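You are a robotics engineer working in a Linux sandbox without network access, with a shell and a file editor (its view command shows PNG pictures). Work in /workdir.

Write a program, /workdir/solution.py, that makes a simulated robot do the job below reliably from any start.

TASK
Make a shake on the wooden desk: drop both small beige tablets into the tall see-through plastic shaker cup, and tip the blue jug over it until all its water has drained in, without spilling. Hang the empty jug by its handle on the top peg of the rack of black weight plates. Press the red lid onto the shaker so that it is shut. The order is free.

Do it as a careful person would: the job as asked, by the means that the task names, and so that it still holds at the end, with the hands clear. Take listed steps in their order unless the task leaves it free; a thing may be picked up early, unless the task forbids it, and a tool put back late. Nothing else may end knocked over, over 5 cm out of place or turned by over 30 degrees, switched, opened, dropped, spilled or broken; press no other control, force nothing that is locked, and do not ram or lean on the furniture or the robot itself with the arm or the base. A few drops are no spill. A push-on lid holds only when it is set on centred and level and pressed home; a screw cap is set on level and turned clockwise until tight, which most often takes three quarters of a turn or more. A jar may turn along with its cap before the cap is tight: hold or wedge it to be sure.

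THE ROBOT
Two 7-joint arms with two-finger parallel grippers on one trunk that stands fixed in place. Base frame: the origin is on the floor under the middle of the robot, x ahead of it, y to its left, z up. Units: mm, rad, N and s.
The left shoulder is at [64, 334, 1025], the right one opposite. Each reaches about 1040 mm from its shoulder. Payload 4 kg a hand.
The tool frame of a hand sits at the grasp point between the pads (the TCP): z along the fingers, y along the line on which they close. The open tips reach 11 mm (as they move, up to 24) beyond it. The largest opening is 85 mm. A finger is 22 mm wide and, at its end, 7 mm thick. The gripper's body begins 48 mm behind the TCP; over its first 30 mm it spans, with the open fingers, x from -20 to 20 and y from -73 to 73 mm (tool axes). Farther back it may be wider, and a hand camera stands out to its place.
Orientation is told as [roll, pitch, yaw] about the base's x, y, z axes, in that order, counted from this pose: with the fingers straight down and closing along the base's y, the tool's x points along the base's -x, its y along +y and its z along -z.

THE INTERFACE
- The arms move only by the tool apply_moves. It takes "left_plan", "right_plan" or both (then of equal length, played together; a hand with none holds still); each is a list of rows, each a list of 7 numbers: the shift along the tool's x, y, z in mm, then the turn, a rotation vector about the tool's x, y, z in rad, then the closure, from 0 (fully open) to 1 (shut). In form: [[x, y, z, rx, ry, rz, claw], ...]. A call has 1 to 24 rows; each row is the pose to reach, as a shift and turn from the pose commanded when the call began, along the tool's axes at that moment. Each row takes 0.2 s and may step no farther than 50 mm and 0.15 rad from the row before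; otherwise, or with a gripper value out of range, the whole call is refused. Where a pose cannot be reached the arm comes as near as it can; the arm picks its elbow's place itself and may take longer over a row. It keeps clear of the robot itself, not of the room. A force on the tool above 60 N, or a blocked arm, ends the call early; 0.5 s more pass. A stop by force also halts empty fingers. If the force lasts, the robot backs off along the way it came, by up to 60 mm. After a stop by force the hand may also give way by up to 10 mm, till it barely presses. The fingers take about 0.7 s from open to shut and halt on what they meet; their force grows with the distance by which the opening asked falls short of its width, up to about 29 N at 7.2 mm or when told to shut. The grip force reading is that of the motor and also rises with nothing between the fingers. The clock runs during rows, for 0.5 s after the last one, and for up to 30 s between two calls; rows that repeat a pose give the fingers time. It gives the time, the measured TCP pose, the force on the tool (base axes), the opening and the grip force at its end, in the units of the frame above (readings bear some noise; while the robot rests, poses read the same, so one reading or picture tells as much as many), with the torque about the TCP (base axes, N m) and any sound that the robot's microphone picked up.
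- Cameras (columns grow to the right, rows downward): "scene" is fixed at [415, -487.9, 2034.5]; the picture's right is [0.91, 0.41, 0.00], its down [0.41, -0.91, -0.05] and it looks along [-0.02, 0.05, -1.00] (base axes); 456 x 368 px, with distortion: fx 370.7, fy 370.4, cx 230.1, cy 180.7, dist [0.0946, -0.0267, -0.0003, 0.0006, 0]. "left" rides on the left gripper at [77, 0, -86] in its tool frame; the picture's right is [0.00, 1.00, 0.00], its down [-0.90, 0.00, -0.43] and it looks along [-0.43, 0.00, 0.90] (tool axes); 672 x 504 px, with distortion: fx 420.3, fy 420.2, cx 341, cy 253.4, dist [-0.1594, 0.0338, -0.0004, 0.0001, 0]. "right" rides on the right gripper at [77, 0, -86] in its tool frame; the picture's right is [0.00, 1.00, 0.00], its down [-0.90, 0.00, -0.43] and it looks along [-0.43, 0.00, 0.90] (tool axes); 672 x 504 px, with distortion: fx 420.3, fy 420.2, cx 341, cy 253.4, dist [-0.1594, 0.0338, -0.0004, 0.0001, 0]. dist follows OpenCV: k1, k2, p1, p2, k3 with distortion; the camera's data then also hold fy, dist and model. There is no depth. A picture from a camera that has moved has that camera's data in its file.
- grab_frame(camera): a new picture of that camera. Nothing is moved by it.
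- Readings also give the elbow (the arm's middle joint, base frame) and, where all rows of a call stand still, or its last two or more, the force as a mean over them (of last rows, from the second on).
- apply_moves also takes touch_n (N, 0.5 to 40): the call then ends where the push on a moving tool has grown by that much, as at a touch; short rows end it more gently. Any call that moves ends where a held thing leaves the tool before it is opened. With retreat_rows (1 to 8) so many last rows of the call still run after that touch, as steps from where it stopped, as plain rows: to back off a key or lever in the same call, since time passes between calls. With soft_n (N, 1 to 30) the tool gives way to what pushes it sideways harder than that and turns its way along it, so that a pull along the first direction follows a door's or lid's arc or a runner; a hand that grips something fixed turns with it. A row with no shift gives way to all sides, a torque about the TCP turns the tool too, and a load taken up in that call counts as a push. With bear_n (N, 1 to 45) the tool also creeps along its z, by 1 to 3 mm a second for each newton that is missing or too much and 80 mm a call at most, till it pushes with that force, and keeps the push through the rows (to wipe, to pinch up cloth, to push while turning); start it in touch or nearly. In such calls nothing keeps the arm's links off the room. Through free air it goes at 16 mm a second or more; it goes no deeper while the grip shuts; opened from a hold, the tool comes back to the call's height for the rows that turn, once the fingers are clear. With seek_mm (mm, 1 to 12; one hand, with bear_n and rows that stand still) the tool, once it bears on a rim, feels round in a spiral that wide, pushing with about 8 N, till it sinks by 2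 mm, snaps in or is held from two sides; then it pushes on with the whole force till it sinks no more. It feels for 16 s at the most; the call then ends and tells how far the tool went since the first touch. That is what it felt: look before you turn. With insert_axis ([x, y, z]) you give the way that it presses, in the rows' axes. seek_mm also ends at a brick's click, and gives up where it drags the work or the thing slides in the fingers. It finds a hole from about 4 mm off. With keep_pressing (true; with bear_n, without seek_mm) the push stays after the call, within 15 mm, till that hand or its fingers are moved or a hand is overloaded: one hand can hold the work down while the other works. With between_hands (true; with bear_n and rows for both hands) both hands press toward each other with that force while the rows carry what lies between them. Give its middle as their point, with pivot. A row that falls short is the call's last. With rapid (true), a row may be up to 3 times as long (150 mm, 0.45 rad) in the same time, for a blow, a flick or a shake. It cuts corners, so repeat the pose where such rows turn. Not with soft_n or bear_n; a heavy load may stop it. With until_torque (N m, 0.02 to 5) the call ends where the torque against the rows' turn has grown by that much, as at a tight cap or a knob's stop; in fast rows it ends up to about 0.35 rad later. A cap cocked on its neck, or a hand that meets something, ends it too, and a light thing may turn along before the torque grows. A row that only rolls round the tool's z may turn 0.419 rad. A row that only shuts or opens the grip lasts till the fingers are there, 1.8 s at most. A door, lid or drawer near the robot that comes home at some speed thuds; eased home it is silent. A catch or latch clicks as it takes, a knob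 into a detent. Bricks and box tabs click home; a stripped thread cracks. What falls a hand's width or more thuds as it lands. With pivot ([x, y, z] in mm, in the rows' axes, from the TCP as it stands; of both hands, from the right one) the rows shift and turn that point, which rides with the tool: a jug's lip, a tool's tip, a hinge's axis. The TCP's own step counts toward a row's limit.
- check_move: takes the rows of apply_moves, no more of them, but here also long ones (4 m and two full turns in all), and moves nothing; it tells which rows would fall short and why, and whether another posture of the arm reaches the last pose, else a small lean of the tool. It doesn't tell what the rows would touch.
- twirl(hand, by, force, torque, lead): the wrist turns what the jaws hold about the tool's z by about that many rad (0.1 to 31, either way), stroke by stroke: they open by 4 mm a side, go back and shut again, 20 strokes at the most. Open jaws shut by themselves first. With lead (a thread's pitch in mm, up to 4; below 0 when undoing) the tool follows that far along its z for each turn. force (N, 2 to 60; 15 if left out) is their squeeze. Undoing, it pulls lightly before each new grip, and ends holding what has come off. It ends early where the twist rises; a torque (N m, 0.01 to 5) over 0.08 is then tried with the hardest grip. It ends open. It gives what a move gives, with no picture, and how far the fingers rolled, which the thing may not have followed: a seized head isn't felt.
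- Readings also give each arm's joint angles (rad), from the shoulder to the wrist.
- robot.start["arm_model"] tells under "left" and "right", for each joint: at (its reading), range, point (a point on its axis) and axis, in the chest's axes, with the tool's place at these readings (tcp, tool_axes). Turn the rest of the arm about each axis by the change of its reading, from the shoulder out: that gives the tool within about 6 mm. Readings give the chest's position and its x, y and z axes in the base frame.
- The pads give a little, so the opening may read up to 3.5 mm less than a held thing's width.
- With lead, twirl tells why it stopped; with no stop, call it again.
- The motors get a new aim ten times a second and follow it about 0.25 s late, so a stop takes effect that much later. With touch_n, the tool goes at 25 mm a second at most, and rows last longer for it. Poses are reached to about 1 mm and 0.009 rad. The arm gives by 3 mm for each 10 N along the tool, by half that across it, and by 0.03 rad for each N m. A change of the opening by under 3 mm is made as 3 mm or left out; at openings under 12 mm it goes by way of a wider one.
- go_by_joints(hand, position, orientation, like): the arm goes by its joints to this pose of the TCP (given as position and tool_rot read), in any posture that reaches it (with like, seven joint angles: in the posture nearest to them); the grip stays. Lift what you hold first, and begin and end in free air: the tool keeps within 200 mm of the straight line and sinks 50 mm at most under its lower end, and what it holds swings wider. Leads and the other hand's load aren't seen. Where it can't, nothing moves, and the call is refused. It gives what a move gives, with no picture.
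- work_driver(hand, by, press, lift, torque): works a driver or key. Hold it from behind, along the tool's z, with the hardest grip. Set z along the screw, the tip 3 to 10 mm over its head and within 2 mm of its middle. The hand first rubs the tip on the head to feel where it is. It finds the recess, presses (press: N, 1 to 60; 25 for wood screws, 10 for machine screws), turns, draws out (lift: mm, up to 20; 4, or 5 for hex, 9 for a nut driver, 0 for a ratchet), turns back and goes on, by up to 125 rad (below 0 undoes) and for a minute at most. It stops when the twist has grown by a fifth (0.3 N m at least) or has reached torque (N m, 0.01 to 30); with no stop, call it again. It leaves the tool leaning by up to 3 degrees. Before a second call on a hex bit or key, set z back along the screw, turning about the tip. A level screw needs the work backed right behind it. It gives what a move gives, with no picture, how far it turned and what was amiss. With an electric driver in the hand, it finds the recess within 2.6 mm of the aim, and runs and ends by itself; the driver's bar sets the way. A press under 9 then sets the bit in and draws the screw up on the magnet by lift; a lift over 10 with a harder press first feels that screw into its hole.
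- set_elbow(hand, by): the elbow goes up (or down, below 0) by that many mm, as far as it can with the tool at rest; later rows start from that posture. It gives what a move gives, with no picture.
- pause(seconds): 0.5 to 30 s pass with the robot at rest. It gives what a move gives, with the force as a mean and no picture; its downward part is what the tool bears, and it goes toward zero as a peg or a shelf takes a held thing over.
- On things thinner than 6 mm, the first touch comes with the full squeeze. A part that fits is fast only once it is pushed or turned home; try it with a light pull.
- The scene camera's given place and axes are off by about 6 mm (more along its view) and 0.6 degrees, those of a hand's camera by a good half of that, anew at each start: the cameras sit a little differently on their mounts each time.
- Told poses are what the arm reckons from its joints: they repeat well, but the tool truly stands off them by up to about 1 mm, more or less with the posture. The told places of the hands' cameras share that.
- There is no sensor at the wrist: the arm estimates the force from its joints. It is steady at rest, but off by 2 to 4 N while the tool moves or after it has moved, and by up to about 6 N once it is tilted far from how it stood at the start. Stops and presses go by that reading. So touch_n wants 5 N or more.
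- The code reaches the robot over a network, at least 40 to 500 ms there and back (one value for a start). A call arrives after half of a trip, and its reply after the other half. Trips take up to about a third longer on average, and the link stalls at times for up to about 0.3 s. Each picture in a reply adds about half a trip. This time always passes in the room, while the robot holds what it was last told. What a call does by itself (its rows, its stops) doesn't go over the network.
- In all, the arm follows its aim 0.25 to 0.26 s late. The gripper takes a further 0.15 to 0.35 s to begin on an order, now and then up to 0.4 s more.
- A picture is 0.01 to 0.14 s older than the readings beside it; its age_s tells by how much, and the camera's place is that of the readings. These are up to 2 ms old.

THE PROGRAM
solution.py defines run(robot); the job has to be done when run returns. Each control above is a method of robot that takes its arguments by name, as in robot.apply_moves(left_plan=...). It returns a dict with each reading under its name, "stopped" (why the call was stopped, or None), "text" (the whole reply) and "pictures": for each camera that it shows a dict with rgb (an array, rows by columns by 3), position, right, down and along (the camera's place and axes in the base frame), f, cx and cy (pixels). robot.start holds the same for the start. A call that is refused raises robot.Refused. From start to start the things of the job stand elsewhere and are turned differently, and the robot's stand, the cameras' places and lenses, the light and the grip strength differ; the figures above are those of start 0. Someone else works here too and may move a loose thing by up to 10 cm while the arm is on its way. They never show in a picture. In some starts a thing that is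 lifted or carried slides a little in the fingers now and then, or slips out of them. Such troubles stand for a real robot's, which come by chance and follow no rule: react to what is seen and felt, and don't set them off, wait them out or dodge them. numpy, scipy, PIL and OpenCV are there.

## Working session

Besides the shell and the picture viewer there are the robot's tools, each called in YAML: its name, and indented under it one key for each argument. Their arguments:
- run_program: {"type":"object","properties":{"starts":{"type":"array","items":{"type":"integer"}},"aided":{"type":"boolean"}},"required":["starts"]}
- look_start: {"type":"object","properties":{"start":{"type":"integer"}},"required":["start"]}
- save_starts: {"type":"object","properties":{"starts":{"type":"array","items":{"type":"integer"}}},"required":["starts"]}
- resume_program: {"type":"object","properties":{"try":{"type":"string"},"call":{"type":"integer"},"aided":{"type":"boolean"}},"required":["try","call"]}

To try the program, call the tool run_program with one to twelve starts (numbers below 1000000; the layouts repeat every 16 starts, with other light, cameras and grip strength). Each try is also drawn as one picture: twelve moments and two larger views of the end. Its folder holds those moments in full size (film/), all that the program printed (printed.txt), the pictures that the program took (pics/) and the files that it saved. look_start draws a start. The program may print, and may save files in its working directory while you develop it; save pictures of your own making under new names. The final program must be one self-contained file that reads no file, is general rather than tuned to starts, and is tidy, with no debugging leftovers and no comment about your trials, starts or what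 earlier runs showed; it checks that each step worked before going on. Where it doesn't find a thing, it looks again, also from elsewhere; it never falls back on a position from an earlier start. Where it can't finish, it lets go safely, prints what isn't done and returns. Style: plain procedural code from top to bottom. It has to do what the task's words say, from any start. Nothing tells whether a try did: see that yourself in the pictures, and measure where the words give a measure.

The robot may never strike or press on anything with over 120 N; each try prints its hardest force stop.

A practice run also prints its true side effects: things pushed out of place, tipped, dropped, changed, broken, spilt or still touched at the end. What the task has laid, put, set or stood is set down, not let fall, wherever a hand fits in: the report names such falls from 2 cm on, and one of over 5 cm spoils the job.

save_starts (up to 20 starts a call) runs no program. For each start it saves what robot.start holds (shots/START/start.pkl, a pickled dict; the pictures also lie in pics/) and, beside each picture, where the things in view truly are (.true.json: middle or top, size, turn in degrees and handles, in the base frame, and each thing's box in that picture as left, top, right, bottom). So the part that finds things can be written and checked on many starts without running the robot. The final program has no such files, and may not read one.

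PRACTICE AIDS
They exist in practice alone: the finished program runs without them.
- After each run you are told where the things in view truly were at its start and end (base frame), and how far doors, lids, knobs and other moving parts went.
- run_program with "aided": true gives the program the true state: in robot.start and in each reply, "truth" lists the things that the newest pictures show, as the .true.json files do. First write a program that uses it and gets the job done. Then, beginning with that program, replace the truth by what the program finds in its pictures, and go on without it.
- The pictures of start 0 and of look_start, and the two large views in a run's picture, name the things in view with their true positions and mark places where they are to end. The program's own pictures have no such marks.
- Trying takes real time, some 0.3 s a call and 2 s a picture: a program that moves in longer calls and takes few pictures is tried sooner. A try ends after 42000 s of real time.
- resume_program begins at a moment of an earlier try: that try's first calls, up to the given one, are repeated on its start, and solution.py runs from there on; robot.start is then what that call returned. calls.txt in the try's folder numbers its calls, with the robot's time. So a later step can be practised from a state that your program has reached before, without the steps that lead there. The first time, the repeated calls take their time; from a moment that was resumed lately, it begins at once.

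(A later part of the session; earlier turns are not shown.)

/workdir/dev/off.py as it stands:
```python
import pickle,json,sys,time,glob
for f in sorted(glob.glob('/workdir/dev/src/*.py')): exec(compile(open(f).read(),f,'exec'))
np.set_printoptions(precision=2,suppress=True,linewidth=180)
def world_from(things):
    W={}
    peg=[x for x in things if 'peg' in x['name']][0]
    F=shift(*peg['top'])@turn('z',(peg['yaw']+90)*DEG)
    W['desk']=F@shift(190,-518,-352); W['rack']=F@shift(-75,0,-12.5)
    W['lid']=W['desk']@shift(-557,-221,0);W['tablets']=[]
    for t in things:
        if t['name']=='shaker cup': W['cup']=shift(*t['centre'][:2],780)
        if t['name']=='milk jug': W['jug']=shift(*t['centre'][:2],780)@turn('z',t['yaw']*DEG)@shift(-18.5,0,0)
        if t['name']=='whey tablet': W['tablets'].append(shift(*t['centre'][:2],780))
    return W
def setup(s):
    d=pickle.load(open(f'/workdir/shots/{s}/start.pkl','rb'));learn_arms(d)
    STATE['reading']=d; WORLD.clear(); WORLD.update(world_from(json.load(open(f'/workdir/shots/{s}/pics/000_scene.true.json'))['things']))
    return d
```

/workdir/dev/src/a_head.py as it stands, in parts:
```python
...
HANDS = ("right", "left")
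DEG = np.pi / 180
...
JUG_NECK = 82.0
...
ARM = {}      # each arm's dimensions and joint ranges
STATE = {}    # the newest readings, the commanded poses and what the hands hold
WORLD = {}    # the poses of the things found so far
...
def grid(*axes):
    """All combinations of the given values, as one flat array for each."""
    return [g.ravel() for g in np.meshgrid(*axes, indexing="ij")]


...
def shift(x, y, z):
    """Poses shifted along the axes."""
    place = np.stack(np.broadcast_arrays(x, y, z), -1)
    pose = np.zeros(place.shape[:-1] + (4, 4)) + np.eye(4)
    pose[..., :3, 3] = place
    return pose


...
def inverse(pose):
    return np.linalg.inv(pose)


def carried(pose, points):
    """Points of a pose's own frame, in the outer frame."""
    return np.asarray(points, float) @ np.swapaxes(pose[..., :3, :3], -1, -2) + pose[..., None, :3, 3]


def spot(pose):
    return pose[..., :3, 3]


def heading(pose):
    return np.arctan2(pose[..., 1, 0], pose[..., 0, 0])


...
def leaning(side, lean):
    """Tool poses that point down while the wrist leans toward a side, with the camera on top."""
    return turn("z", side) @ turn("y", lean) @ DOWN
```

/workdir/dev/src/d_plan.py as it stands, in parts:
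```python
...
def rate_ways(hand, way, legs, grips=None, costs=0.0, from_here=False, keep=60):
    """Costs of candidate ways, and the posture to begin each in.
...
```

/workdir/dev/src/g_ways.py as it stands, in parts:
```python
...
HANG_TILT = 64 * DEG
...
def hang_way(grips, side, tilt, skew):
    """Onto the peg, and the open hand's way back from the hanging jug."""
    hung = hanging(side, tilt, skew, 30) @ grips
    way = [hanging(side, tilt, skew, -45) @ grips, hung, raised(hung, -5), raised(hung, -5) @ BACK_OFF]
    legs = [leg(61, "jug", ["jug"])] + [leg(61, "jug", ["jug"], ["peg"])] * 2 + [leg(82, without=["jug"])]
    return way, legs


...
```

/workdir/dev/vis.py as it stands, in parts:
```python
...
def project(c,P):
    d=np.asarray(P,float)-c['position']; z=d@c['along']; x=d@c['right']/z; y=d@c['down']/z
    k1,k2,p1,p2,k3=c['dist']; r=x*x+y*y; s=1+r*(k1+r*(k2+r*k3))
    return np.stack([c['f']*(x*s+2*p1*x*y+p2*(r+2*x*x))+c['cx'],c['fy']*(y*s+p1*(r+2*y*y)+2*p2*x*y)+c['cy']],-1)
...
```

```bash
cd /workdir; ls runs/006_start3 runs/006_start3/pics runs/003_start8/pics shots/0 shots/0/pics; cat dev/sheet.py; python3 dev/sheet.py /tmp/a.png 4 1.0 shots/{0,1,2,3,4,5,6,7}/pics/000_scene.png; cat shots/0/pics/000_scene.true.json | head -c 3000
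```

```text
runs/003_start8/pics:
000_left.json
000_left.png
000_right.json
000_right.png
000_scene.json
000_scene.png
004_right.json
004_right.png
006_right.json
006_right.png
013_right.json
013_right.png
015_right.json
015_right.png
017_right.json
017_right.png
020_right.json
020_right.png
022_right.json
022_right.png
024_right.json
024_right.png
025_scene.json
025_scene.png

runs/006_start3:
calls.txt
film
film.png
pics
printed.txt
solution.py

runs/006_start3/pics:
000_left.json
000_left.png
000_right.json
000_right.png
000_scene.json
000_scene.png
007_right.json
007_right.png
009_right.json
009_right.png
012_right.json
012_right.png
014_right.json
014_right.png
018_right.json
018_right.png
019_scene.json
019_scene.png
021_right.json
021_right.png
024_right.json
024_right.png
026_right.json
026_right.png
029_right.json
029_right.png
031_right.json
031_right.png
034_right.json
034_right.png
036_right.json
036_right.png
039_right.json
039_right.png
042_right.json
042_right.png
043_scene.json
043_scene.png
046_right.json
046_right.png
053_right.json
053_right.png
054_scene.json
054_scene.png
056_right.json
056_right.png
059_right.json
059_right.png
061_right.json
061_right.png
064_right.json
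064_right.png
067_right.json
067_right.png
068_scene.json
068_scene.png

shots/0:
pics
start.pkl

shots/0/pics:
000_left.json
000_left.png
000_left.true.json
000_right.json
000_right.png
000_right.true.json
000_scene.json
000_scene.png
000_scene.true.json
import sys,cv2,numpy as np,glob,os
def sheet(files,out,cols=3,scale=1.0):
    ims=[]
    for f in files:
        i=cv2.imread(f); 
        c=np.zeros((504,672,3),np.uint8); 
        if i.shape[:2]!=(504,672): 
            k=min(504/i.shape[0],672/i.shape[1]); i=cv2.resize(i,None,fx=k,fy=k,interpolation=cv2.INTER_CUBIC)[:504,:672]
        c[:i.shape[0],:i.shape[1]]=i
        cv2.putText(c,os.path.basename(f)[:-4],(5,22),0,0.7,(0,255,255),2)
        ims.append(cv2.resize(c,None,fx=scale,fy=scale,interpolation=cv2.INTER_AREA))
    while len(ims)%cols: ims.append(ims[0]*0)
    cv2.imwrite(out,np.vstack([np.hstack(ims[i:i+cols]) for i in range(0,len(ims),cols)]))
if __name__=='__main__':
    sheet(sys.argv[4:],sys.argv[1],int(sys.argv[2]),float(sys.argv[3]))
{"time_s": 0.0, "things": [{"name": "whey tablet", "centre": [417.0, -690.0, 788.0], "size": [30.0, 30.0, 16.0], "yaw": 100.0, "tilt": 0, "foot_top_z": [780.0, 796.0], "box": [201, 254, 210, 263]}, {"name": "shaker", "top": [317.0, -692.0, 788.0], "size": [46.0, 46.0], "yaw": 148.0}, {"name": "whey tablet", "centre": [685.0, -702.0, 788.0], "size": [30.0, 30.0, 16.0], "yaw": 35.0, "tilt": 0, "foot_top_z": [780.0, 796.0], "box": [274, 291, 283, 301]}, {"name": "milk jug", "centre": [516.0, -723.0, 830.0], "size": [115.0, 75.0, 100.0], "yaw": 141.0, "tilt": 0, "foot_top_z": [780.0, 880.0], "handles": [[474.0, -689.0, 844.0]], "box": [219, 267, 243, 304]}, {"name": "shaker cup", "centre": [317.0, -692.0, 855.0], "size": [76.0, 74.0, 150.0], "yaw": 148.0, "tilt": 0, "foot_top_z":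 [780.0, 930.0], "box": [157, 237, 188, 266]}, {"name": "plate tree top peg", "top": [635.0, -120.0, 1132.0], "size": [25.0, 150.0], "yaw": -90.0}, {"name": "weight plate", "centre": [677.0, -120.0, 1117.0], "size": [130.0, 130.0, 14.0], "yaw": -90.0, "tilt": 90, "foot_top_z": [1052.0, 1182.0], "box": [371, 84, 407, 135]}, {"name": "weight plate", "centre": [703.0, -120.0, 1117.0], "size": [130.0, 130.0, 14.0], "yaw": -90.0, "tilt": 90, "foot_top_z": [1052.0, 1182.0], "box": [381, 88, 417, 139]}, {"name": "weight plate", "centre": [668.0, -120.0, 897.0], "size": [160.0, 160.0, 20.0], "yaw": -90.0, "tilt": 90, "foot_top_z": [817.0, 977.0], "box": [339, 104, 371, 151]}]}
```

View /tmp/a.png

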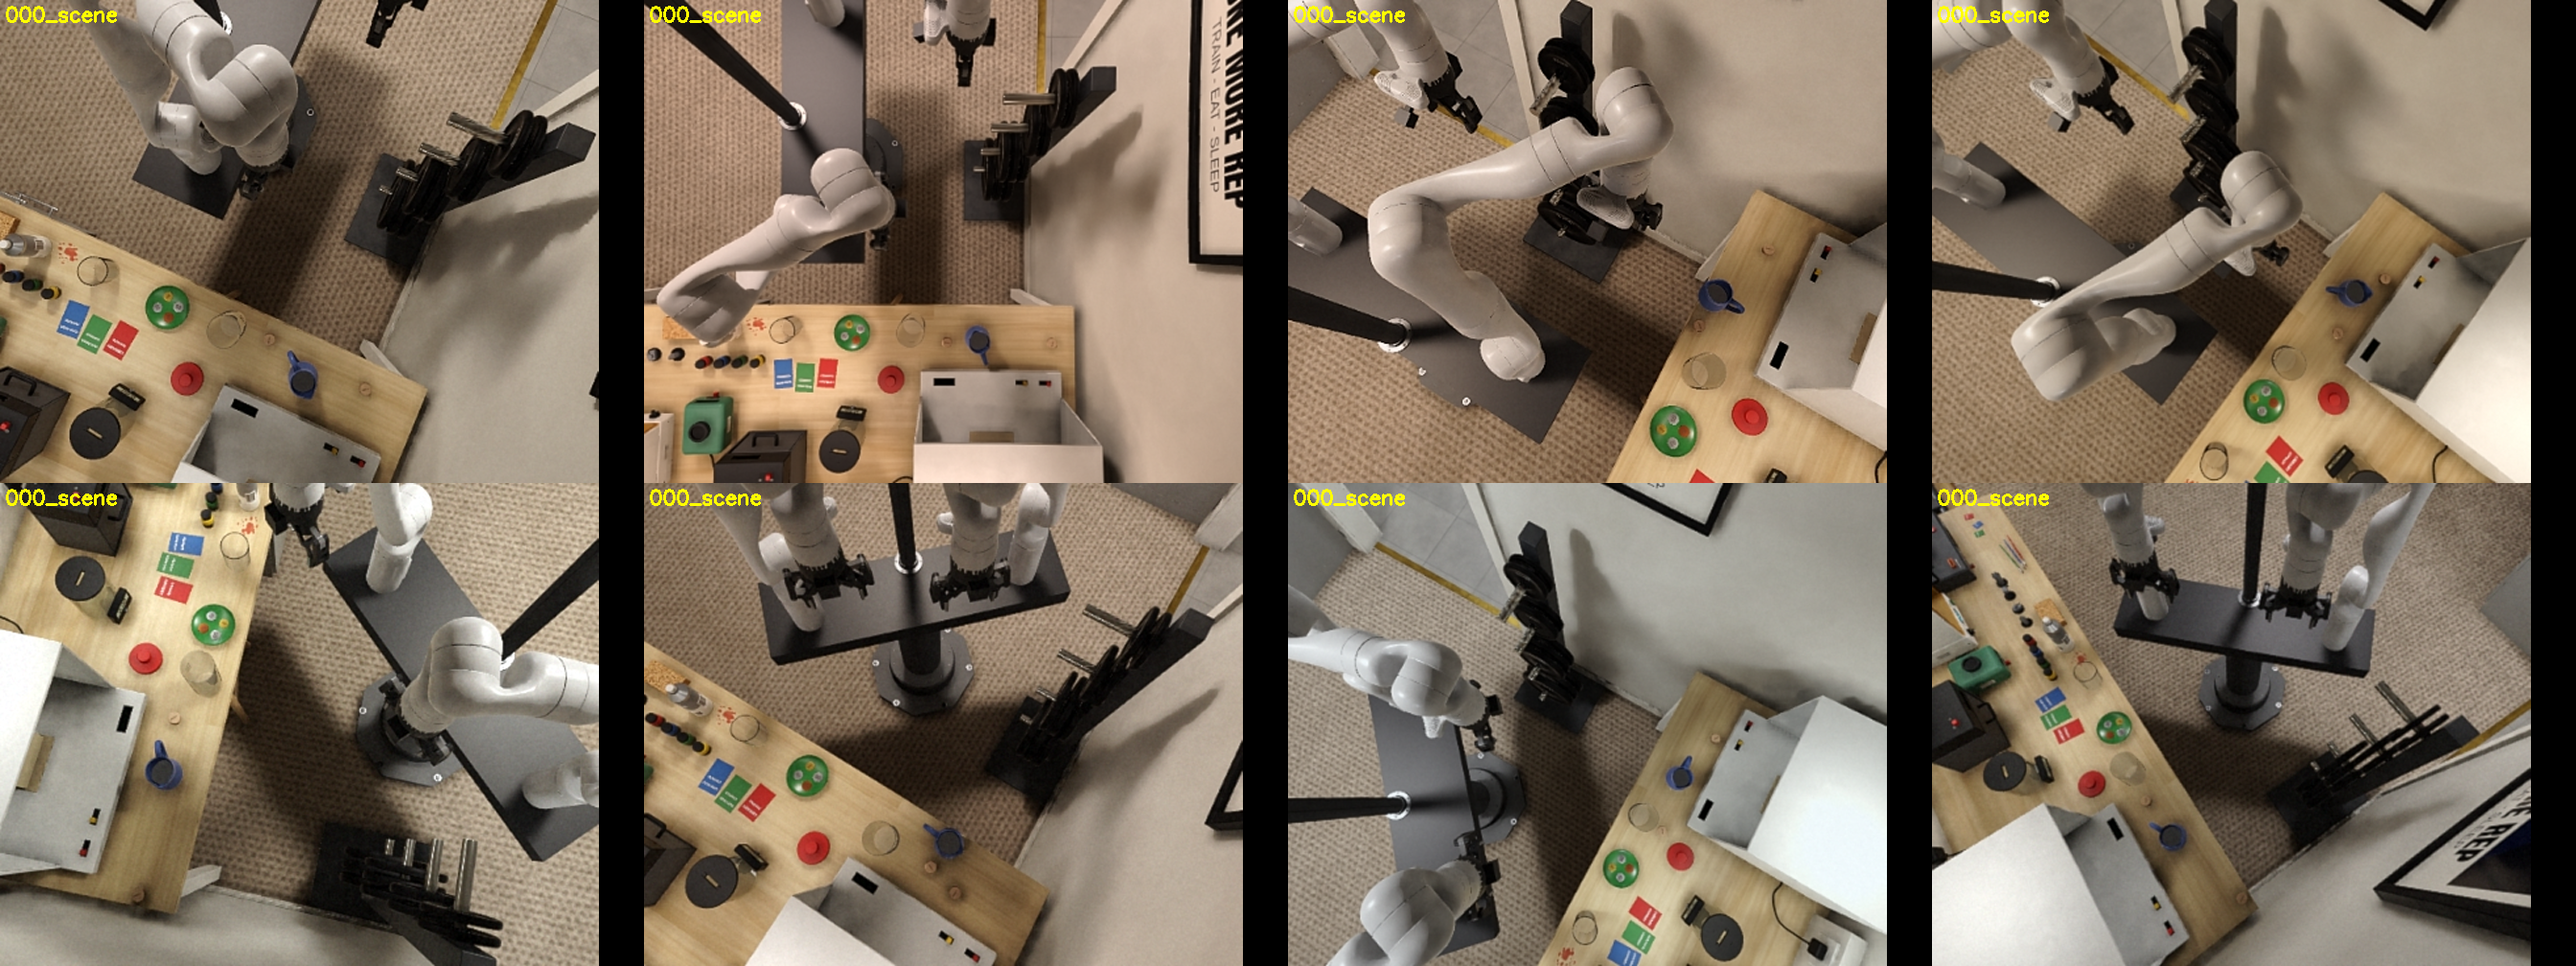

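```bash
cd /workdir; python3 dev/sheet.py /tmp/a.png 4 0.75 shots/{8,9,10,11,12,13,14,15}/pics/000_scene.png; python3 dev/sheet.py /tmp/b.png 4 0.75 runs/006_start3/pics/{007,009,012,018,021,024,029,034,039,046,053,056}_right.png; cat runs/006_start3/printed.txt | cut -c1-260
```

```text
rest 8.7 None open 85.2 0.0 F [-0.6, 1.7, -0.5] [-0.11, -0.28, -0.1] q [-0.48, -0.449, 0.012, 1.899, 0.003, 1.552, -0.01] err [0.2 0.3 0.4] []
2.1998174693428325 [[-0.66  0.34 -0.66  1.33]
 [ 0.24  0.94  0.24 -0.48]
 [ 0.71  0.   -0.71 83.41]
 [ 0.    0.    0.    1.  ]] -105.00000000000001 [-0.44  0.49 -0.3   2.07  1.39  0.87 -2.29]
pre 15.6 None open 85.2 0.1 F [-1.1, -0.4, 0.3] [0.46, -0.3, 0.08] q [-0.428, 0.485, -0.281, 2.065, 1.381, 0.86, -2.288] err [-0.6 -0.   0.2] []
   truth [('milk jug', [462.0, -668.0, 830.0], 121.0, 0), ('shaker cup', [219.0, -648.0, 855.0], -67.0, 0)]
at 19.4 None open 85.2 0.0 F [-0.9, 0.6, 0.7] [0.04, -0.33, 0.31] q [-0.494, 0.654, -0.19, 2.023, 1.614, 0.757, -2.436] err [-0.2  0.5 -0.4] []
   truth [('milk jug', [462.0, -668.0, 830.0], 121.0, 0), ('shaker cup', [219.0, -648.0, 855.0], -67.0, 0)]
grip 22.4 None open 63.9 23.9 F [-0.6, 1.1, 0.5] [-0.07, -0.33, 0.25] q [-0.494, 0.653, -0.19, 2.023, 1.616, 0.756, -2.438] err [ 0.   0.4 -0.2] []
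   truth [('milk jug', [462.0, -668.0, 830.0], 121.0, 0), ('shaker cup', [219.0, -648.0, 855.0], -67.0, 0)]
lift 26.6 None open 63.9 24.0 F [-0.1, 0.7, -3.0] [-0.02, -0.24, -0.13] q [-0.557, 0.456, -0.267, 1.939, 1.311, 0.805, -2.039] err [-0.4 -0.5  0.3] []
   truth [('milk jug', [461.0, -669.0, 925.0], 121.0, 0), ('shaker cup', [219.0, -648.0, 855.0], -67.0, 0)]
ready 35.9 None open 63.9 23.7 F [-0.8, 1.3, -2.8] [0.21, -0.34, 0.1] q [-0.579, 0.768, -0.017, 1.302, 0.36, 1.784, -2.71] err [-0.1 -0.3 -0.2] []
   truth [('milk jug', [337.0, -614.0, 925.0], 16.0, 0), ('shaker cup', [219.0, -648.0, 855.0], -67.0, 0)]
pour5 39.9 None open 63.9 23.8 F [-1.5, 0.2, -3.9] [0.33, -0.29, -0.29] q [-0.679, 0.632, -0.042, 1.395, 0.304, 1.681, -2.604] err [ 0.2  0.4 -0.6] []
   truth [('milk jug', [324.0, -617.0, 945.0], 16.0, 10), ('shaker cup', [219.0, -648.0, 855.0], -67.0, 0)]
pour6 43.6 None open 62.4 20.5 F [-1.1, 0.2, -3.0] [0.11, -0.16, -0.01] q [-0.84, 0.476, -0.059, 1.503, 0.209, 1.552, -2.421] err [-0.2 -0.   0.4] []
   truth [('milk jug', [300.0, -623.0, 960.0], 18.0, 10), ('shaker cup', [218.0, -648.0, 855.0], -67.0, 1)]
pour7 47.1 None open 62.4 19.3 F [-0.6, -0.2, -5.3] [0.21, 0.08, -0.02] q [-0.995, 0.426, -0.113, 1.576, 0.099, 1.435, -2.276] err [ 0.1 -0.3  0.5] []
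   truth [('milk jug', [302.0, -622.0, 955.0], 18.0, 20), ('shaker cup', [218.0, -648.0, 855.0], -68.0, 0)]
pour8 50.6 None open 62.4 20.2 F [1.4, -0.7, -2.2] [0.08, 0.11, -0.18] q [-1.134, 0.393, -0.127, 1.646, -0.044, 1.337, -2.084] err [ 0.3 -0.2  0.1] []
   truth [('milk jug', [304.0, -622.0, 953.0], 18.0, 31), ('shaker cup', [218.0, -648.0, 855.0], -68.0, 0)]
pour9 54.6 None open 62.4 20.5 F [1.1, -0.9, -3.7] [0.26, 0.12, 0.05] q [-1.34, 0.379, -0.147, 1.716, -0.26, 1.286, -1.777] err [0.1 0.4 0. ] []
   truth [('milk jug', [303.0, -622.0, 964.0], 19.0, 45), ('shaker cup', [218.0, -648.0, 855.0], -68.0, 0)]
pour10 59.0 None open 62.4 20.5 F [1.6, 1.0, -4.6] [0.28, 0.11, -0.25] q [-1.62, 0.454, -0.197, 1.756, -0.504, 1.353, -1.391] err [ 0.5 -0.2 -0.2] []
   truth [('milk jug', [293.0, -625.0, 985.0], 20.0, 66), ('shaker cup', [219.0, -648.0, 855.0], -68.0, 0)]
pour11 63.7 None open 62.4 19.7 F [1.8, -0.3, -5.4] [0.05, -0.02, -0.07] q [-1.819, 0.609, -0.227, 1.763, -0.658, 1.485, -1.082] err [ 0.4  0.1 -0.1] []
   truth [('milk jug', [273.0, -630.0, 1005.0], 40.0, 85), ('shaker cup', [219.0, -648.0, 855.0], -68.0, 0)]
pour12 68.4 None open 62.4 20.0 F [2.6, -0.2, -6.5] [0.33, -0.52, 0.15] q [-1.979, 0.866, -0.298, 1.723, -0.731, 1.644, -0.857] err [-0.1 -0.2  0.1] []
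   truth [('milk jug', [244.0, -639.0, 1019.0], -171.0, 107), ('shaker cup', [219.0, -648.0, 855.0], -68.0, 0)]
   truth [('milk jug', [244.0, -639.0, 1019.0], -171.0, 107), ('shaker cup', [219.0, -648.0, 855.0], -68.0, 0)]
back 79.3 None open 62.4 19.6 F [0.5, -1.1, -3.1] [0.27, -0.1, -0.22] q [-1.34, 0.316, -0.134, 1.599, -0.269, 1.459, -1.81] err [ 0.   0.1 -0.1] []
   truth [('milk jug', [302.0, -622.0, 1024.0], 19.0, 46), ('shaker cup', [219.0, -648.0, 855.0], -68.0, 0)]
2.9611988775746942 -1 1.117010721276371 0.17453292519943295
prehang 94.8 None open 61.5 23.0 F [1.2, -0.2, -2.5] [0.25, -0.09, -0.13] q [1.227, 0.475, 0.552, 1.26, 0.192, 1.447, 0.789] err [-0.1 -0.2 -0.1] []
   truth [('milk jug', [469.0, -76.0, 1077.0], -77.0, 48), ('shaker cup', [219.0, -648.0, 855.0], -68.0, 0)]
threaded 99.3 stopped in row 12 (right hand): the force on the tool changed by as much as was asked; the commanded pose now lies on the row's line, as far along as the tool got open 61.5 23.0 F [0.0, -0.7, -3.1] [0.17, -0.13, -0.21] q [1.166, 0.531, 0.572, 1.1
   truth [('milk jug', [500.0, -76.0, 1077.0], -77.0, 48), ('shaker cup', [219.0, -648.0, 855.0], -68.0, 0)]
lowered 102.2 stopped in row 6 (right hand): the force on the tool changed by as much as was asked; the commanded pose now lies on the row's line, as far along as the tool got open 61.5 23.1 F [0.1, 0.4, -2.0] [0.0, -0.13, -0.15] q [1.166, 0.532, 0.574, 1.173,
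   truth [('milk jug', [500.0, -76.0, 1077.0], -77.0, 48), ('shaker cup', [219.0, -648.0, 855.0], -68.0, 0)]
open 104.5 None open 85.2 0.0 F [0.6, -0.4, -0.6] [-0.03, -0.13, 0.03] q [1.166, 0.532, 0.572, 1.173, 0.155, 1.457, 0.855] err [-0.2  0.  -0.5] ['heard: crash, thud']
   truth [('milk jug', [119494.0, 9587.0, -59963.0], -95.0, 65), ('shaker cup', [219.0, -648.0, 855.0], -68.0, 0)]
off 108.4 None open 85.2 0.0 F [1.2, -0.8, -0.1] [0.16, -0.21, -0.06] q [1.178, 0.543, 0.555, 0.895, 0.161, 1.73, 0.869] err [-0.2 -0.4 -0.6] []
   truth [('milk jug', [119494.0, 9587.0, -59963.0], -95.0, 65), ('shaker cup', [219.0, -648.0, 855.0], -68.0, 0)]
   truth [('milk jug', [119494.0, 9587.0, -59963.0], -95.0, 65), ('shaker cup', [219.0, -648.0, 855.0], -68.0, 0)]
```

View /tmp/a.png

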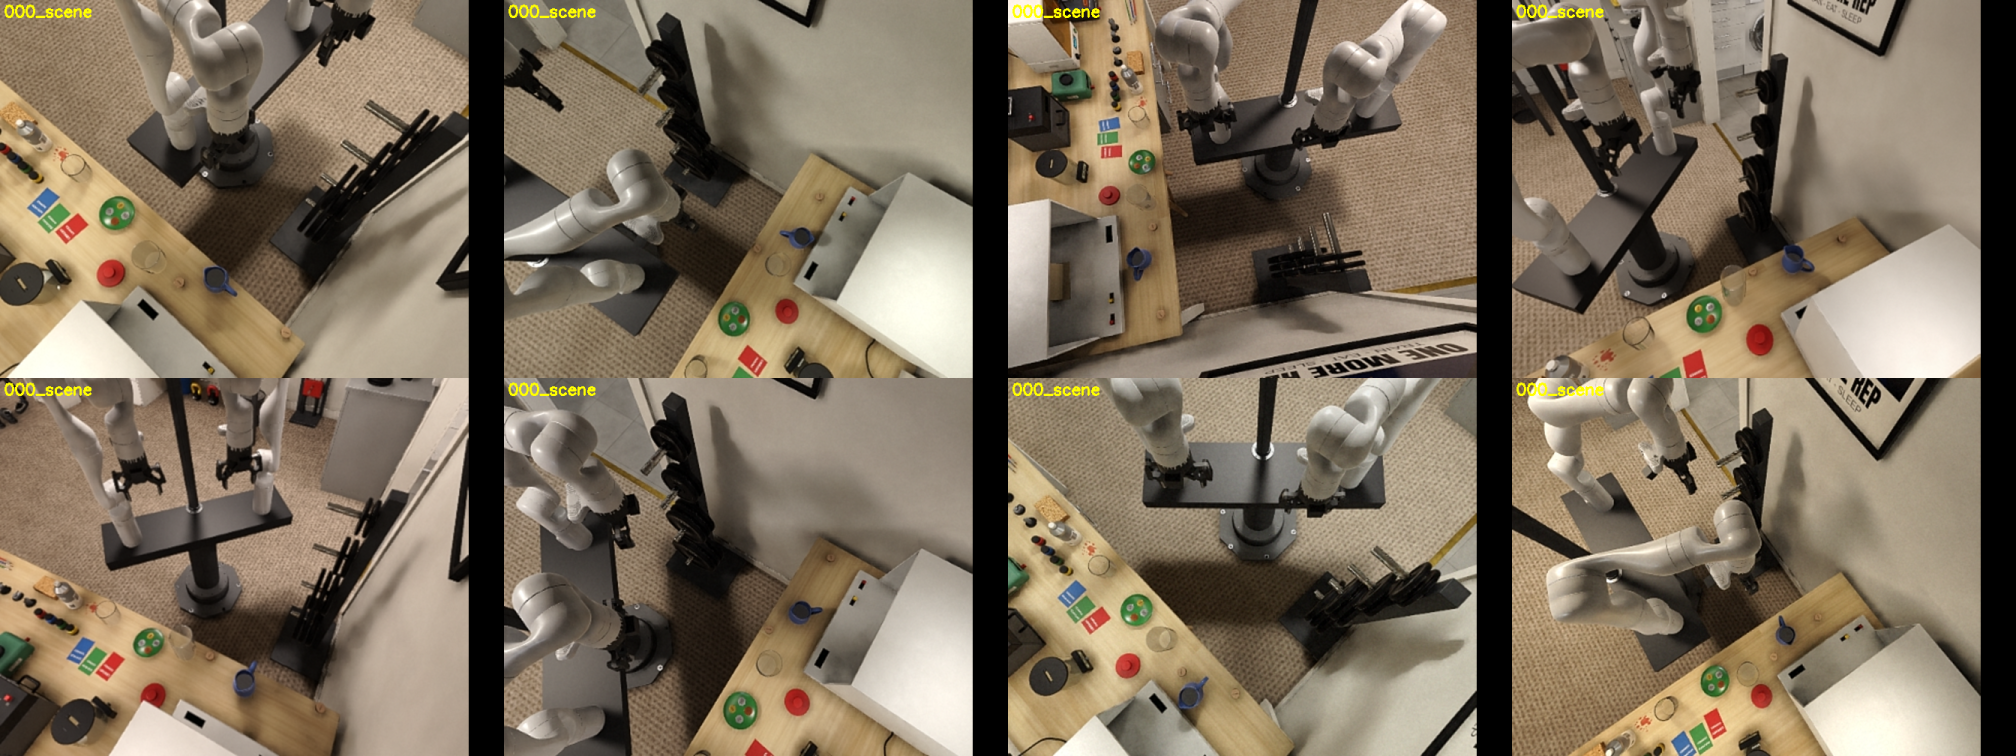

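View /tmp/b.png

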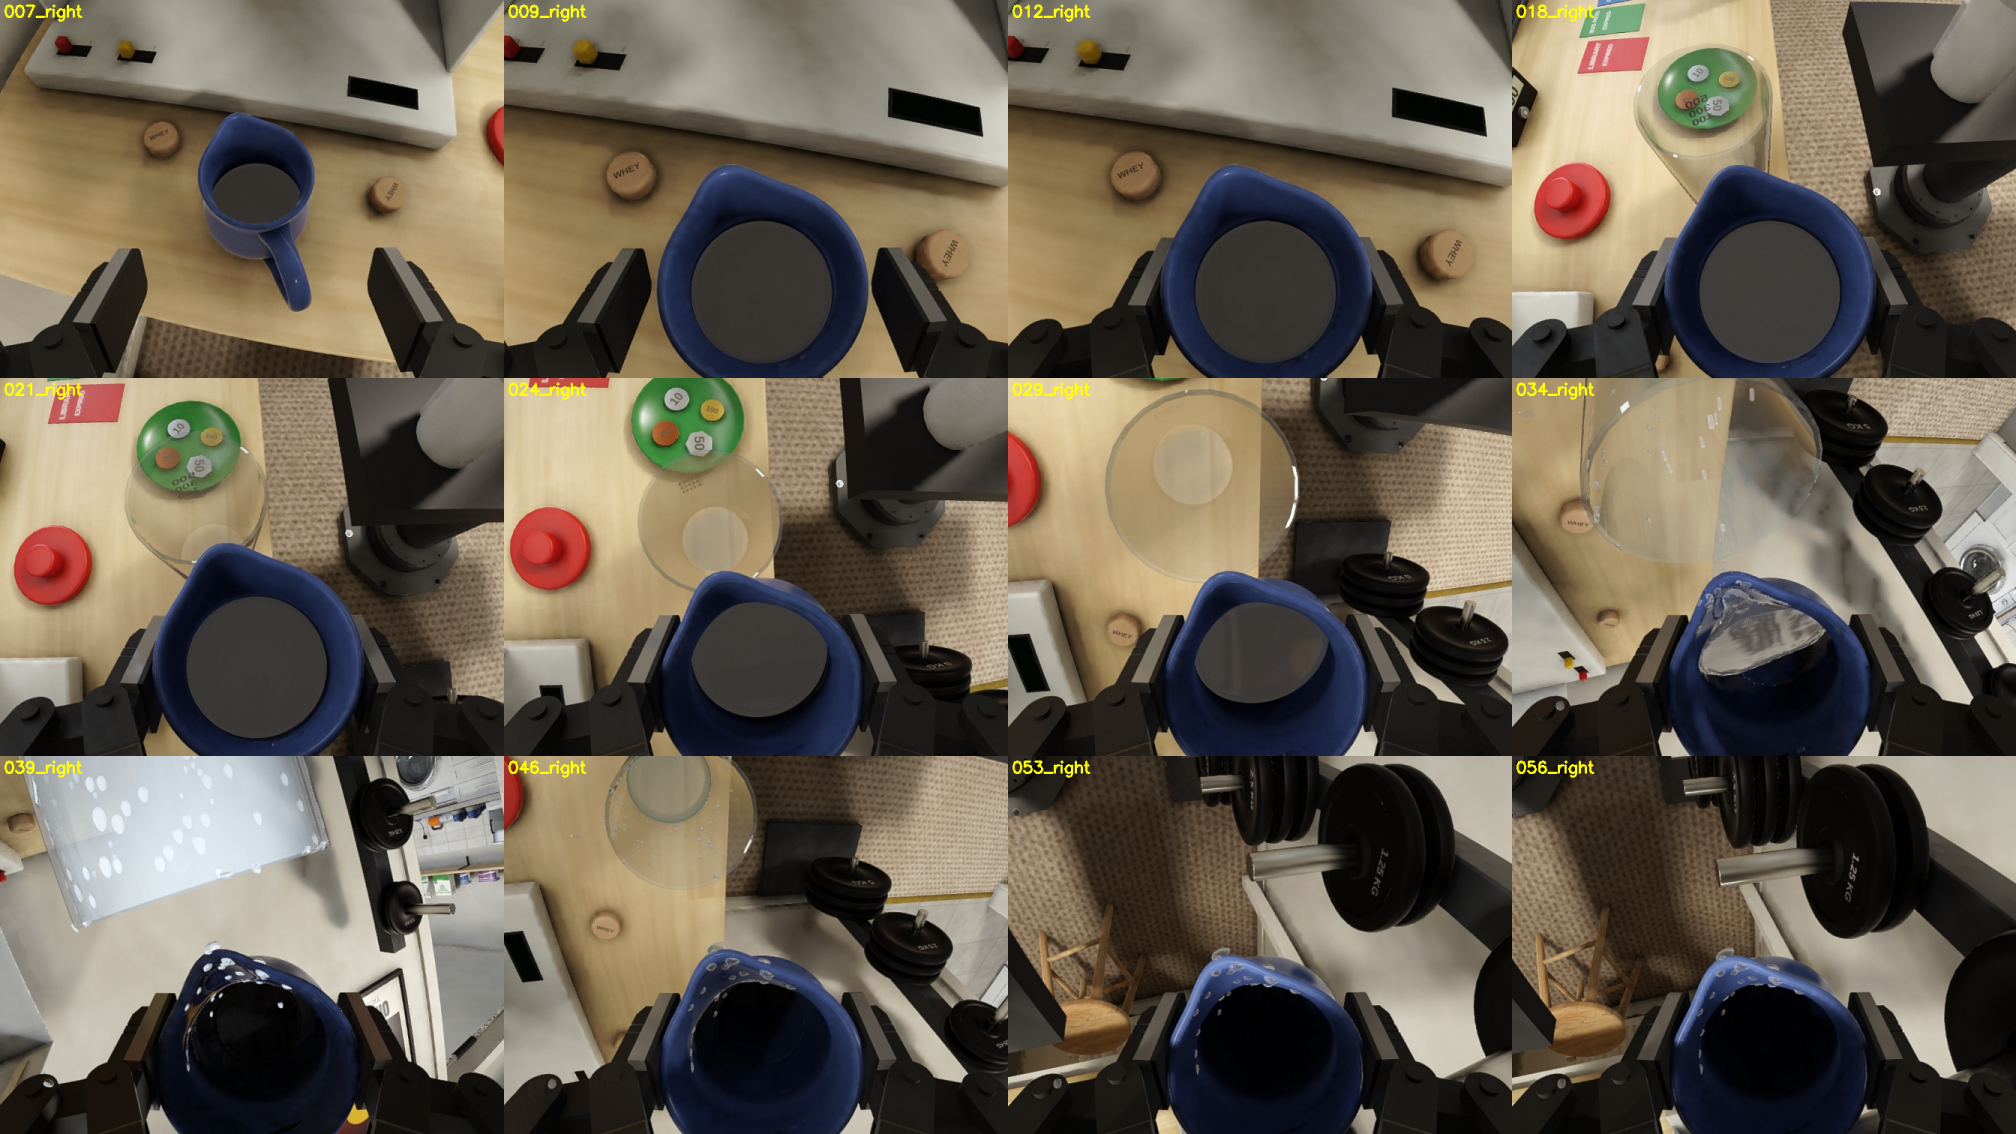

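```bash
cd /workdir; cat > dev/o4.py <<'EOF'
exec(open('/workdir/dev/off.py').read())
d=setup(0); print({k:(v if k!='rgb' else v.shape) for k,v in d['pictures']['left'].items()})
for s in range(16):
    d=setup(s); D=inverse(WORLD['desk'])
    print(s,'sh',[carried(D,[ARM[h]['shoulder']])[0][:2].round() for h in HANDS],'head',round(np.degrees(heading(WORLD['desk']))),'cup',spot(D@WORLD['cup'])[:2].round(),'jug',spot(D@WORLD['jug'])[:2].round(),round(np.degrees(heading(D@WORLD['jug']))),'tab',[spot(D@t)[:2].round() for t in WORLD['tablets']])
side,lean=grid([160,180,200],[-15,0,15,30,45])
G=shift(0,0,JUG_NECK)@leaning(side*DEG,lean*DEG)@shift(0,0,-2)
for s in (0,1,2,3,4,5,7,10,11,12,14):
    d=setup(s); STATE['held']={}; del WORLD['jug']
    for h in HANDS:
        out=[]
        for k,g in enumerate(G):
            sd,tilt,skew=grid([-1,1],np.array([40,52,64,76])*DEG,np.array([-10,0,10])*DEG)
            way,legs=hang_way(g,sd,tilt,skew)
            c=np.abs(tilt-HANG_TILT)*4+np.abs(skew)*8
            r,_=rate_ways(h,way,legs,g,c); i=np.argmin(r)
            out.append(f'{r[i]:4.1f}{"+-"[int(sd[i]<0)]}{round(tilt[i]/DEG)}' if np.isfinite(r[i]) else '   .   ')
        print(s,h[0],' '.join(out))
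EOF
time python3 dev/o4.py
```

```text
{'position': array([ 297.9,  -35.3, 1287.9]), 'right': array([-0.,  1., -0.]), 'down': array([0.9 , 0.  , 0.43]), 'along': array([ 0.43, -0.  , -0.9 ]), 'f': 420.3, 'cx': 341.0, 'cy': 253.4, 'fy': 420.2, 'dist': array([-0.16,  0.03, -0.  ,  0.  ,  0.  ]), 'model': 'radial', 'age_s': 0.043, 'rgb': (504, 672, 3)}
0 sh [array([-765.,  308.]), array([-765.,  968.])] head 0 cup [-508.  -54.] jug [-295.  -97.] 141 tab [array([-408.,  -52.]), array([-140.,  -64.])]
1 sh [array([-765.,  258.]), array([-765.,  918.])] head 0 cup [-490.  -56.] jug [-297.  -92.] -71 tab [array([-387., -111.]), array([ -68., -110.])]
2 sh [array([-715.,  308.]), array([-715.,  968.])] head 0 cup [-534.  -71.] jug [-346.  -26.] -95 tab [array([-424.,  -30.]), array([-150.,  -99.])]
3 sh [array([-715.,  258.]), array([-715.,  918.])] head 0 cup [-556.  -60.] jug [-303.  -96.] 121 tab [array([-410., -135.]), array([-208., -150.])]
4 sh [array([-916.,  312.]), array([-450.,  779.])] head 45 cup [-523.  -58.] jug [-290.  -92.] -157 tab [array([-424., -115.]), array([-22., -87.])]
5 sh [array([-966.,  312.]), array([-499.,  779.])] head 45 cup [-408. -112.] jug [-268.  -39.] 177 tab [array([-277., -111.]), array([-195., -130.])]
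6 sh [array([-1017.,   312.]), array([-550.,  779.])] head 45 cup [-512.  -55.] jug [-354. -105.] 3 tab [array([-517., -140.]), array([-177., -154.])]
7 sh [array([-1016.,   262.]), array([-549.,  729.])] head 45 cup [-503. -102.] jug [-279.  -97.] -153 tab [array([-418., -114.]), array([-42., -27.])]
8 sh [array([-715.,  258.]), array([-715.,  918.])] head 0 cup [-477. -115.] jug [-300.  -37.] 3 tab [array([-381., -112.]), array([-57., -16.])]
9 sh [array([-765.,  308.]), array([-765.,  968.])] head 0 cup [-448. -107.] jug [-321. -130.] 110 tab [array([-432.,  -23.]), array([-138., -117.])]
10 sh [array([-765.,  258.]), array([-765.,  918.])] head 0 cup [-493.  -72.] jug [-277. -108.] -8 tab [array([-395.,  -63.]), array([-77., -63.])]
11 sh [array([-1016.,   313.]), array([-549.,  780.])] head 45 cup [-570.  -75.] jug [-346.  -71.] -60 tab [array([-478.,  -30.]), array([-118.,  -65.])]
12 sh [array([-1066.,   312.]), array([-599.,  779.])] head 45 cup [-535.  -52.] jug [-300.  -70.] 84 tab [array([-452.,  -29.]), array([-58., -17.])]
13 sh [array([-966.,  312.]), array([-499.,  779.])] head 45 cup [-513.  -82.] jug [-309.  -87.] -51 tab [array([-407.,  -27.]), array([-55., -82.])]
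14 sh [array([-966.,  363.]), array([-500.,  829.])] head 45 cup [-524.  -71.] jug [-338. -127.] 92 tab [array([-415., -108.]), array([-240.,  -29.])]
15 sh [array([-715.,  208.]), array([-715.,  868.])] head 0 cup [-553. -122.] jug [-357.  -91.] 73 tab [array([-437., -133.]), array([-198., -104.])]
0 r  1.3+64  0.7+64  0.7+64  0.7+64  0.7+64  1.4+64  1.0+64  0.9+64  0.8+64  0.8+64  0.9+64  1.1+64  1.3+64  1.6+64  2.1+64
0 l  0.6-64  0.7-64  0.9-64  1.2-64  1.5-64  1.0-64  0.7-64  0.6-64  0.5-64  0.5-64  1.0-64  0.4-64  0.4-64  0.4-64  0.7-64
1 r  1.2+64  0.6+64  0.5+64  0.5+64  0.6+64  1.2+64  0.8+64  0.7+64  0.7+64  0.6+64  0.6+64  0.9+64  1.1+64  1.3+64  1.7+64
1 l  0.6-64  0.7-64  0.9-64  1.2-64  1.5-64  1.1-64  0.7-64  0.6-64  0.5-64  0.6-64  1.0-64  0.5-64  0.4-64  0.4-64  0.7-64
2 r  1.5+64  0.9+64  0.8+64  0.8+64  1.0+64  1.6+64  1.1+64  1.0+64  1.0+64  0.9+64  1.0+64  1.2+64  1.4+64  1.7+64  2.0+64
2 l  0.6-64  0.7-64  1.0-64  1.2-64  1.5-64  1.1-64  0.7-64  0.6-64  0.6-64  0.8-64  1.0-64  0.4-64  0.4-64  0.5-64  0.8-64
3 r  1.3+64  0.8+64  0.7+64  0.7+64  1.1+64  1.4+64  1.0+64  0.9+64  0.8+64  0.8+64  0.9+64  1.1+64  1.3+64  1.5+64  1.8+64
3 l  0.6-64  0.7-64  1.0-64  1.2-64  1.5-64  1.0-64  0.7-64  0.6-64  0.6-64  0.6-64  1.0-64  0.4-64  0.4-64  0.6-64  1.0-64
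4 r  3.4+76  2.1+64  1.0+64  1.2+64  1.3+64  2.0+64  2.1+64  2.4+64  2.3+64  2.1+64  1.9+64  2.1+64  2.5+64  3.0+64    .   
4 l  2.1-52  2.8-40  3.9-40  6.0-40  5.2+76  2.3-52  2.8-40  4.2-40  8.6-40    .     2.1-52  2.5-40  4.9-40    .       .   
5 r    .     3.2+76  2.1+64  0.9+64  1.0+64  5.4+76  3.2+76  2.2+64  2.4+64  2.5+64  2.6+64  3.2+76  6.0+76    .       .   
5 l  1.7-52  2.5-52  3.1-40  3.8-40  4.6-40  1.9-64  2.4-52  3.2-40  5.9-40  7.8-40  1.5-64  2.2-52  3.4-40  6.8-40    .   
7 r    .       .     4.1+64  4.3+64  3.2+64    .       .       .     7.2+64  7.9+52    .       .       .       .       .   
7 l  1.1-64  1.5-64  1.8-64  1.9-64  2.0-64  1.2-64  1.4-64  2.1-52  2.8-40  3.6-40  1.1-64  1.2-64  2.4-40  4.0-40  5.6-40
10 r  1.3+64  0.7+64  0.7+64  0.7+64  0.7+64  1.4+64  1.0+64  0.9+64  0.8+64  0.8+64  0.9+64  1.1+64  1.3+64  1.5+64  1.8+64
10 l  0.6-64  0.7-64  0.9-64  1.2-64  1.5-64  1.1-64  0.7-64  0.6-64  0.5-64  0.5-64  1.0-64  0.4-64  0.4-64  0.4-64  0.7-64
11 r    .       .     2.5+64  1.9+64  1.3+64    .       .       .       .       .       .       .       .       .       .   
11 l  1.2-64  1.8-52  2.3-64  2.4-64  2.3-64  1.3-64  1.8-64  2.5-40  3.3-40  4.6-64  1.1-64  1.5-52  2.6-40  4.9-40  8.1-40
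12 r    .       .       .       .     1.9+64    .       .       .       .       .       .       .       .       .       .   
12 l  0.7-64  1.0-64  1.2-64  1.4-64  1.6-64  1.1-64  0.9-64  1.4-64  1.8-64  1.9-64  1.0-64  0.7-64  1.8-52  3.1-64  4.5-64
14 r    .     4.1+76  1.9+64  1.5+64  0.5+64    .     4.1+76  2.9+76  2.1+64  2.1+64  2.7+76  4.1+76    .       .       .   
14 l  1.6-52  2.5-52  3.1-40  4.0-40  5.1-40  1.8-64  2.4-52  3.2-40  6.7-40  9.1-40  1.5-64  2.2-52  3.4-40  8.0-40    .   
real	0m11.479s
user	0m11.308s
sys	0m0.193s
```

```bash
cd /workdir; cat > /tmp/y.py <<'EOF'
exec(open('/workdir/dev/off.py').read())
import sys; sys.path.insert(0,'/workdir/dev'); import vis
out=[]
for s in range(16):
    d=setup(s); c=d['pictures']['scene']; D=WORLD['desk']
    X,Y=np.meshgrid(np.arange(-1100,200,4),np.arange(800,-400,-4))
    P=carried(D,np.stack([X,Y,0*X],-1).reshape(-1,3)).reshape(X.shape+(3,))
    uv=vis.project(c,P).astype(np.float32); im=cv2.remap(c['rgb'],uv[...,0],uv[...,1],cv2.INTER_LINEAR).astype(float)
    y=(im[...,0]+im[...,1])/2-im[...,2]
    g=(im[...,1]-im[...,2])/(im[...,1]+20)
    out.append(np.hstack([im[...,::-1],np.repeat(np.clip(g*700,0,255)[...,None],3,2)]).astype(np.uint8))
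cv2.imwrite('/tmp/a.png',cv2.resize(np.vstack([np.hstack(out[i:i+4]) for i in range(0,16,4)]),None,fx=.75,fy=.75,interpolation=cv2.INTER_AREA))
EOF
python3 /tmp/y.py
```

```text
(no output)
```

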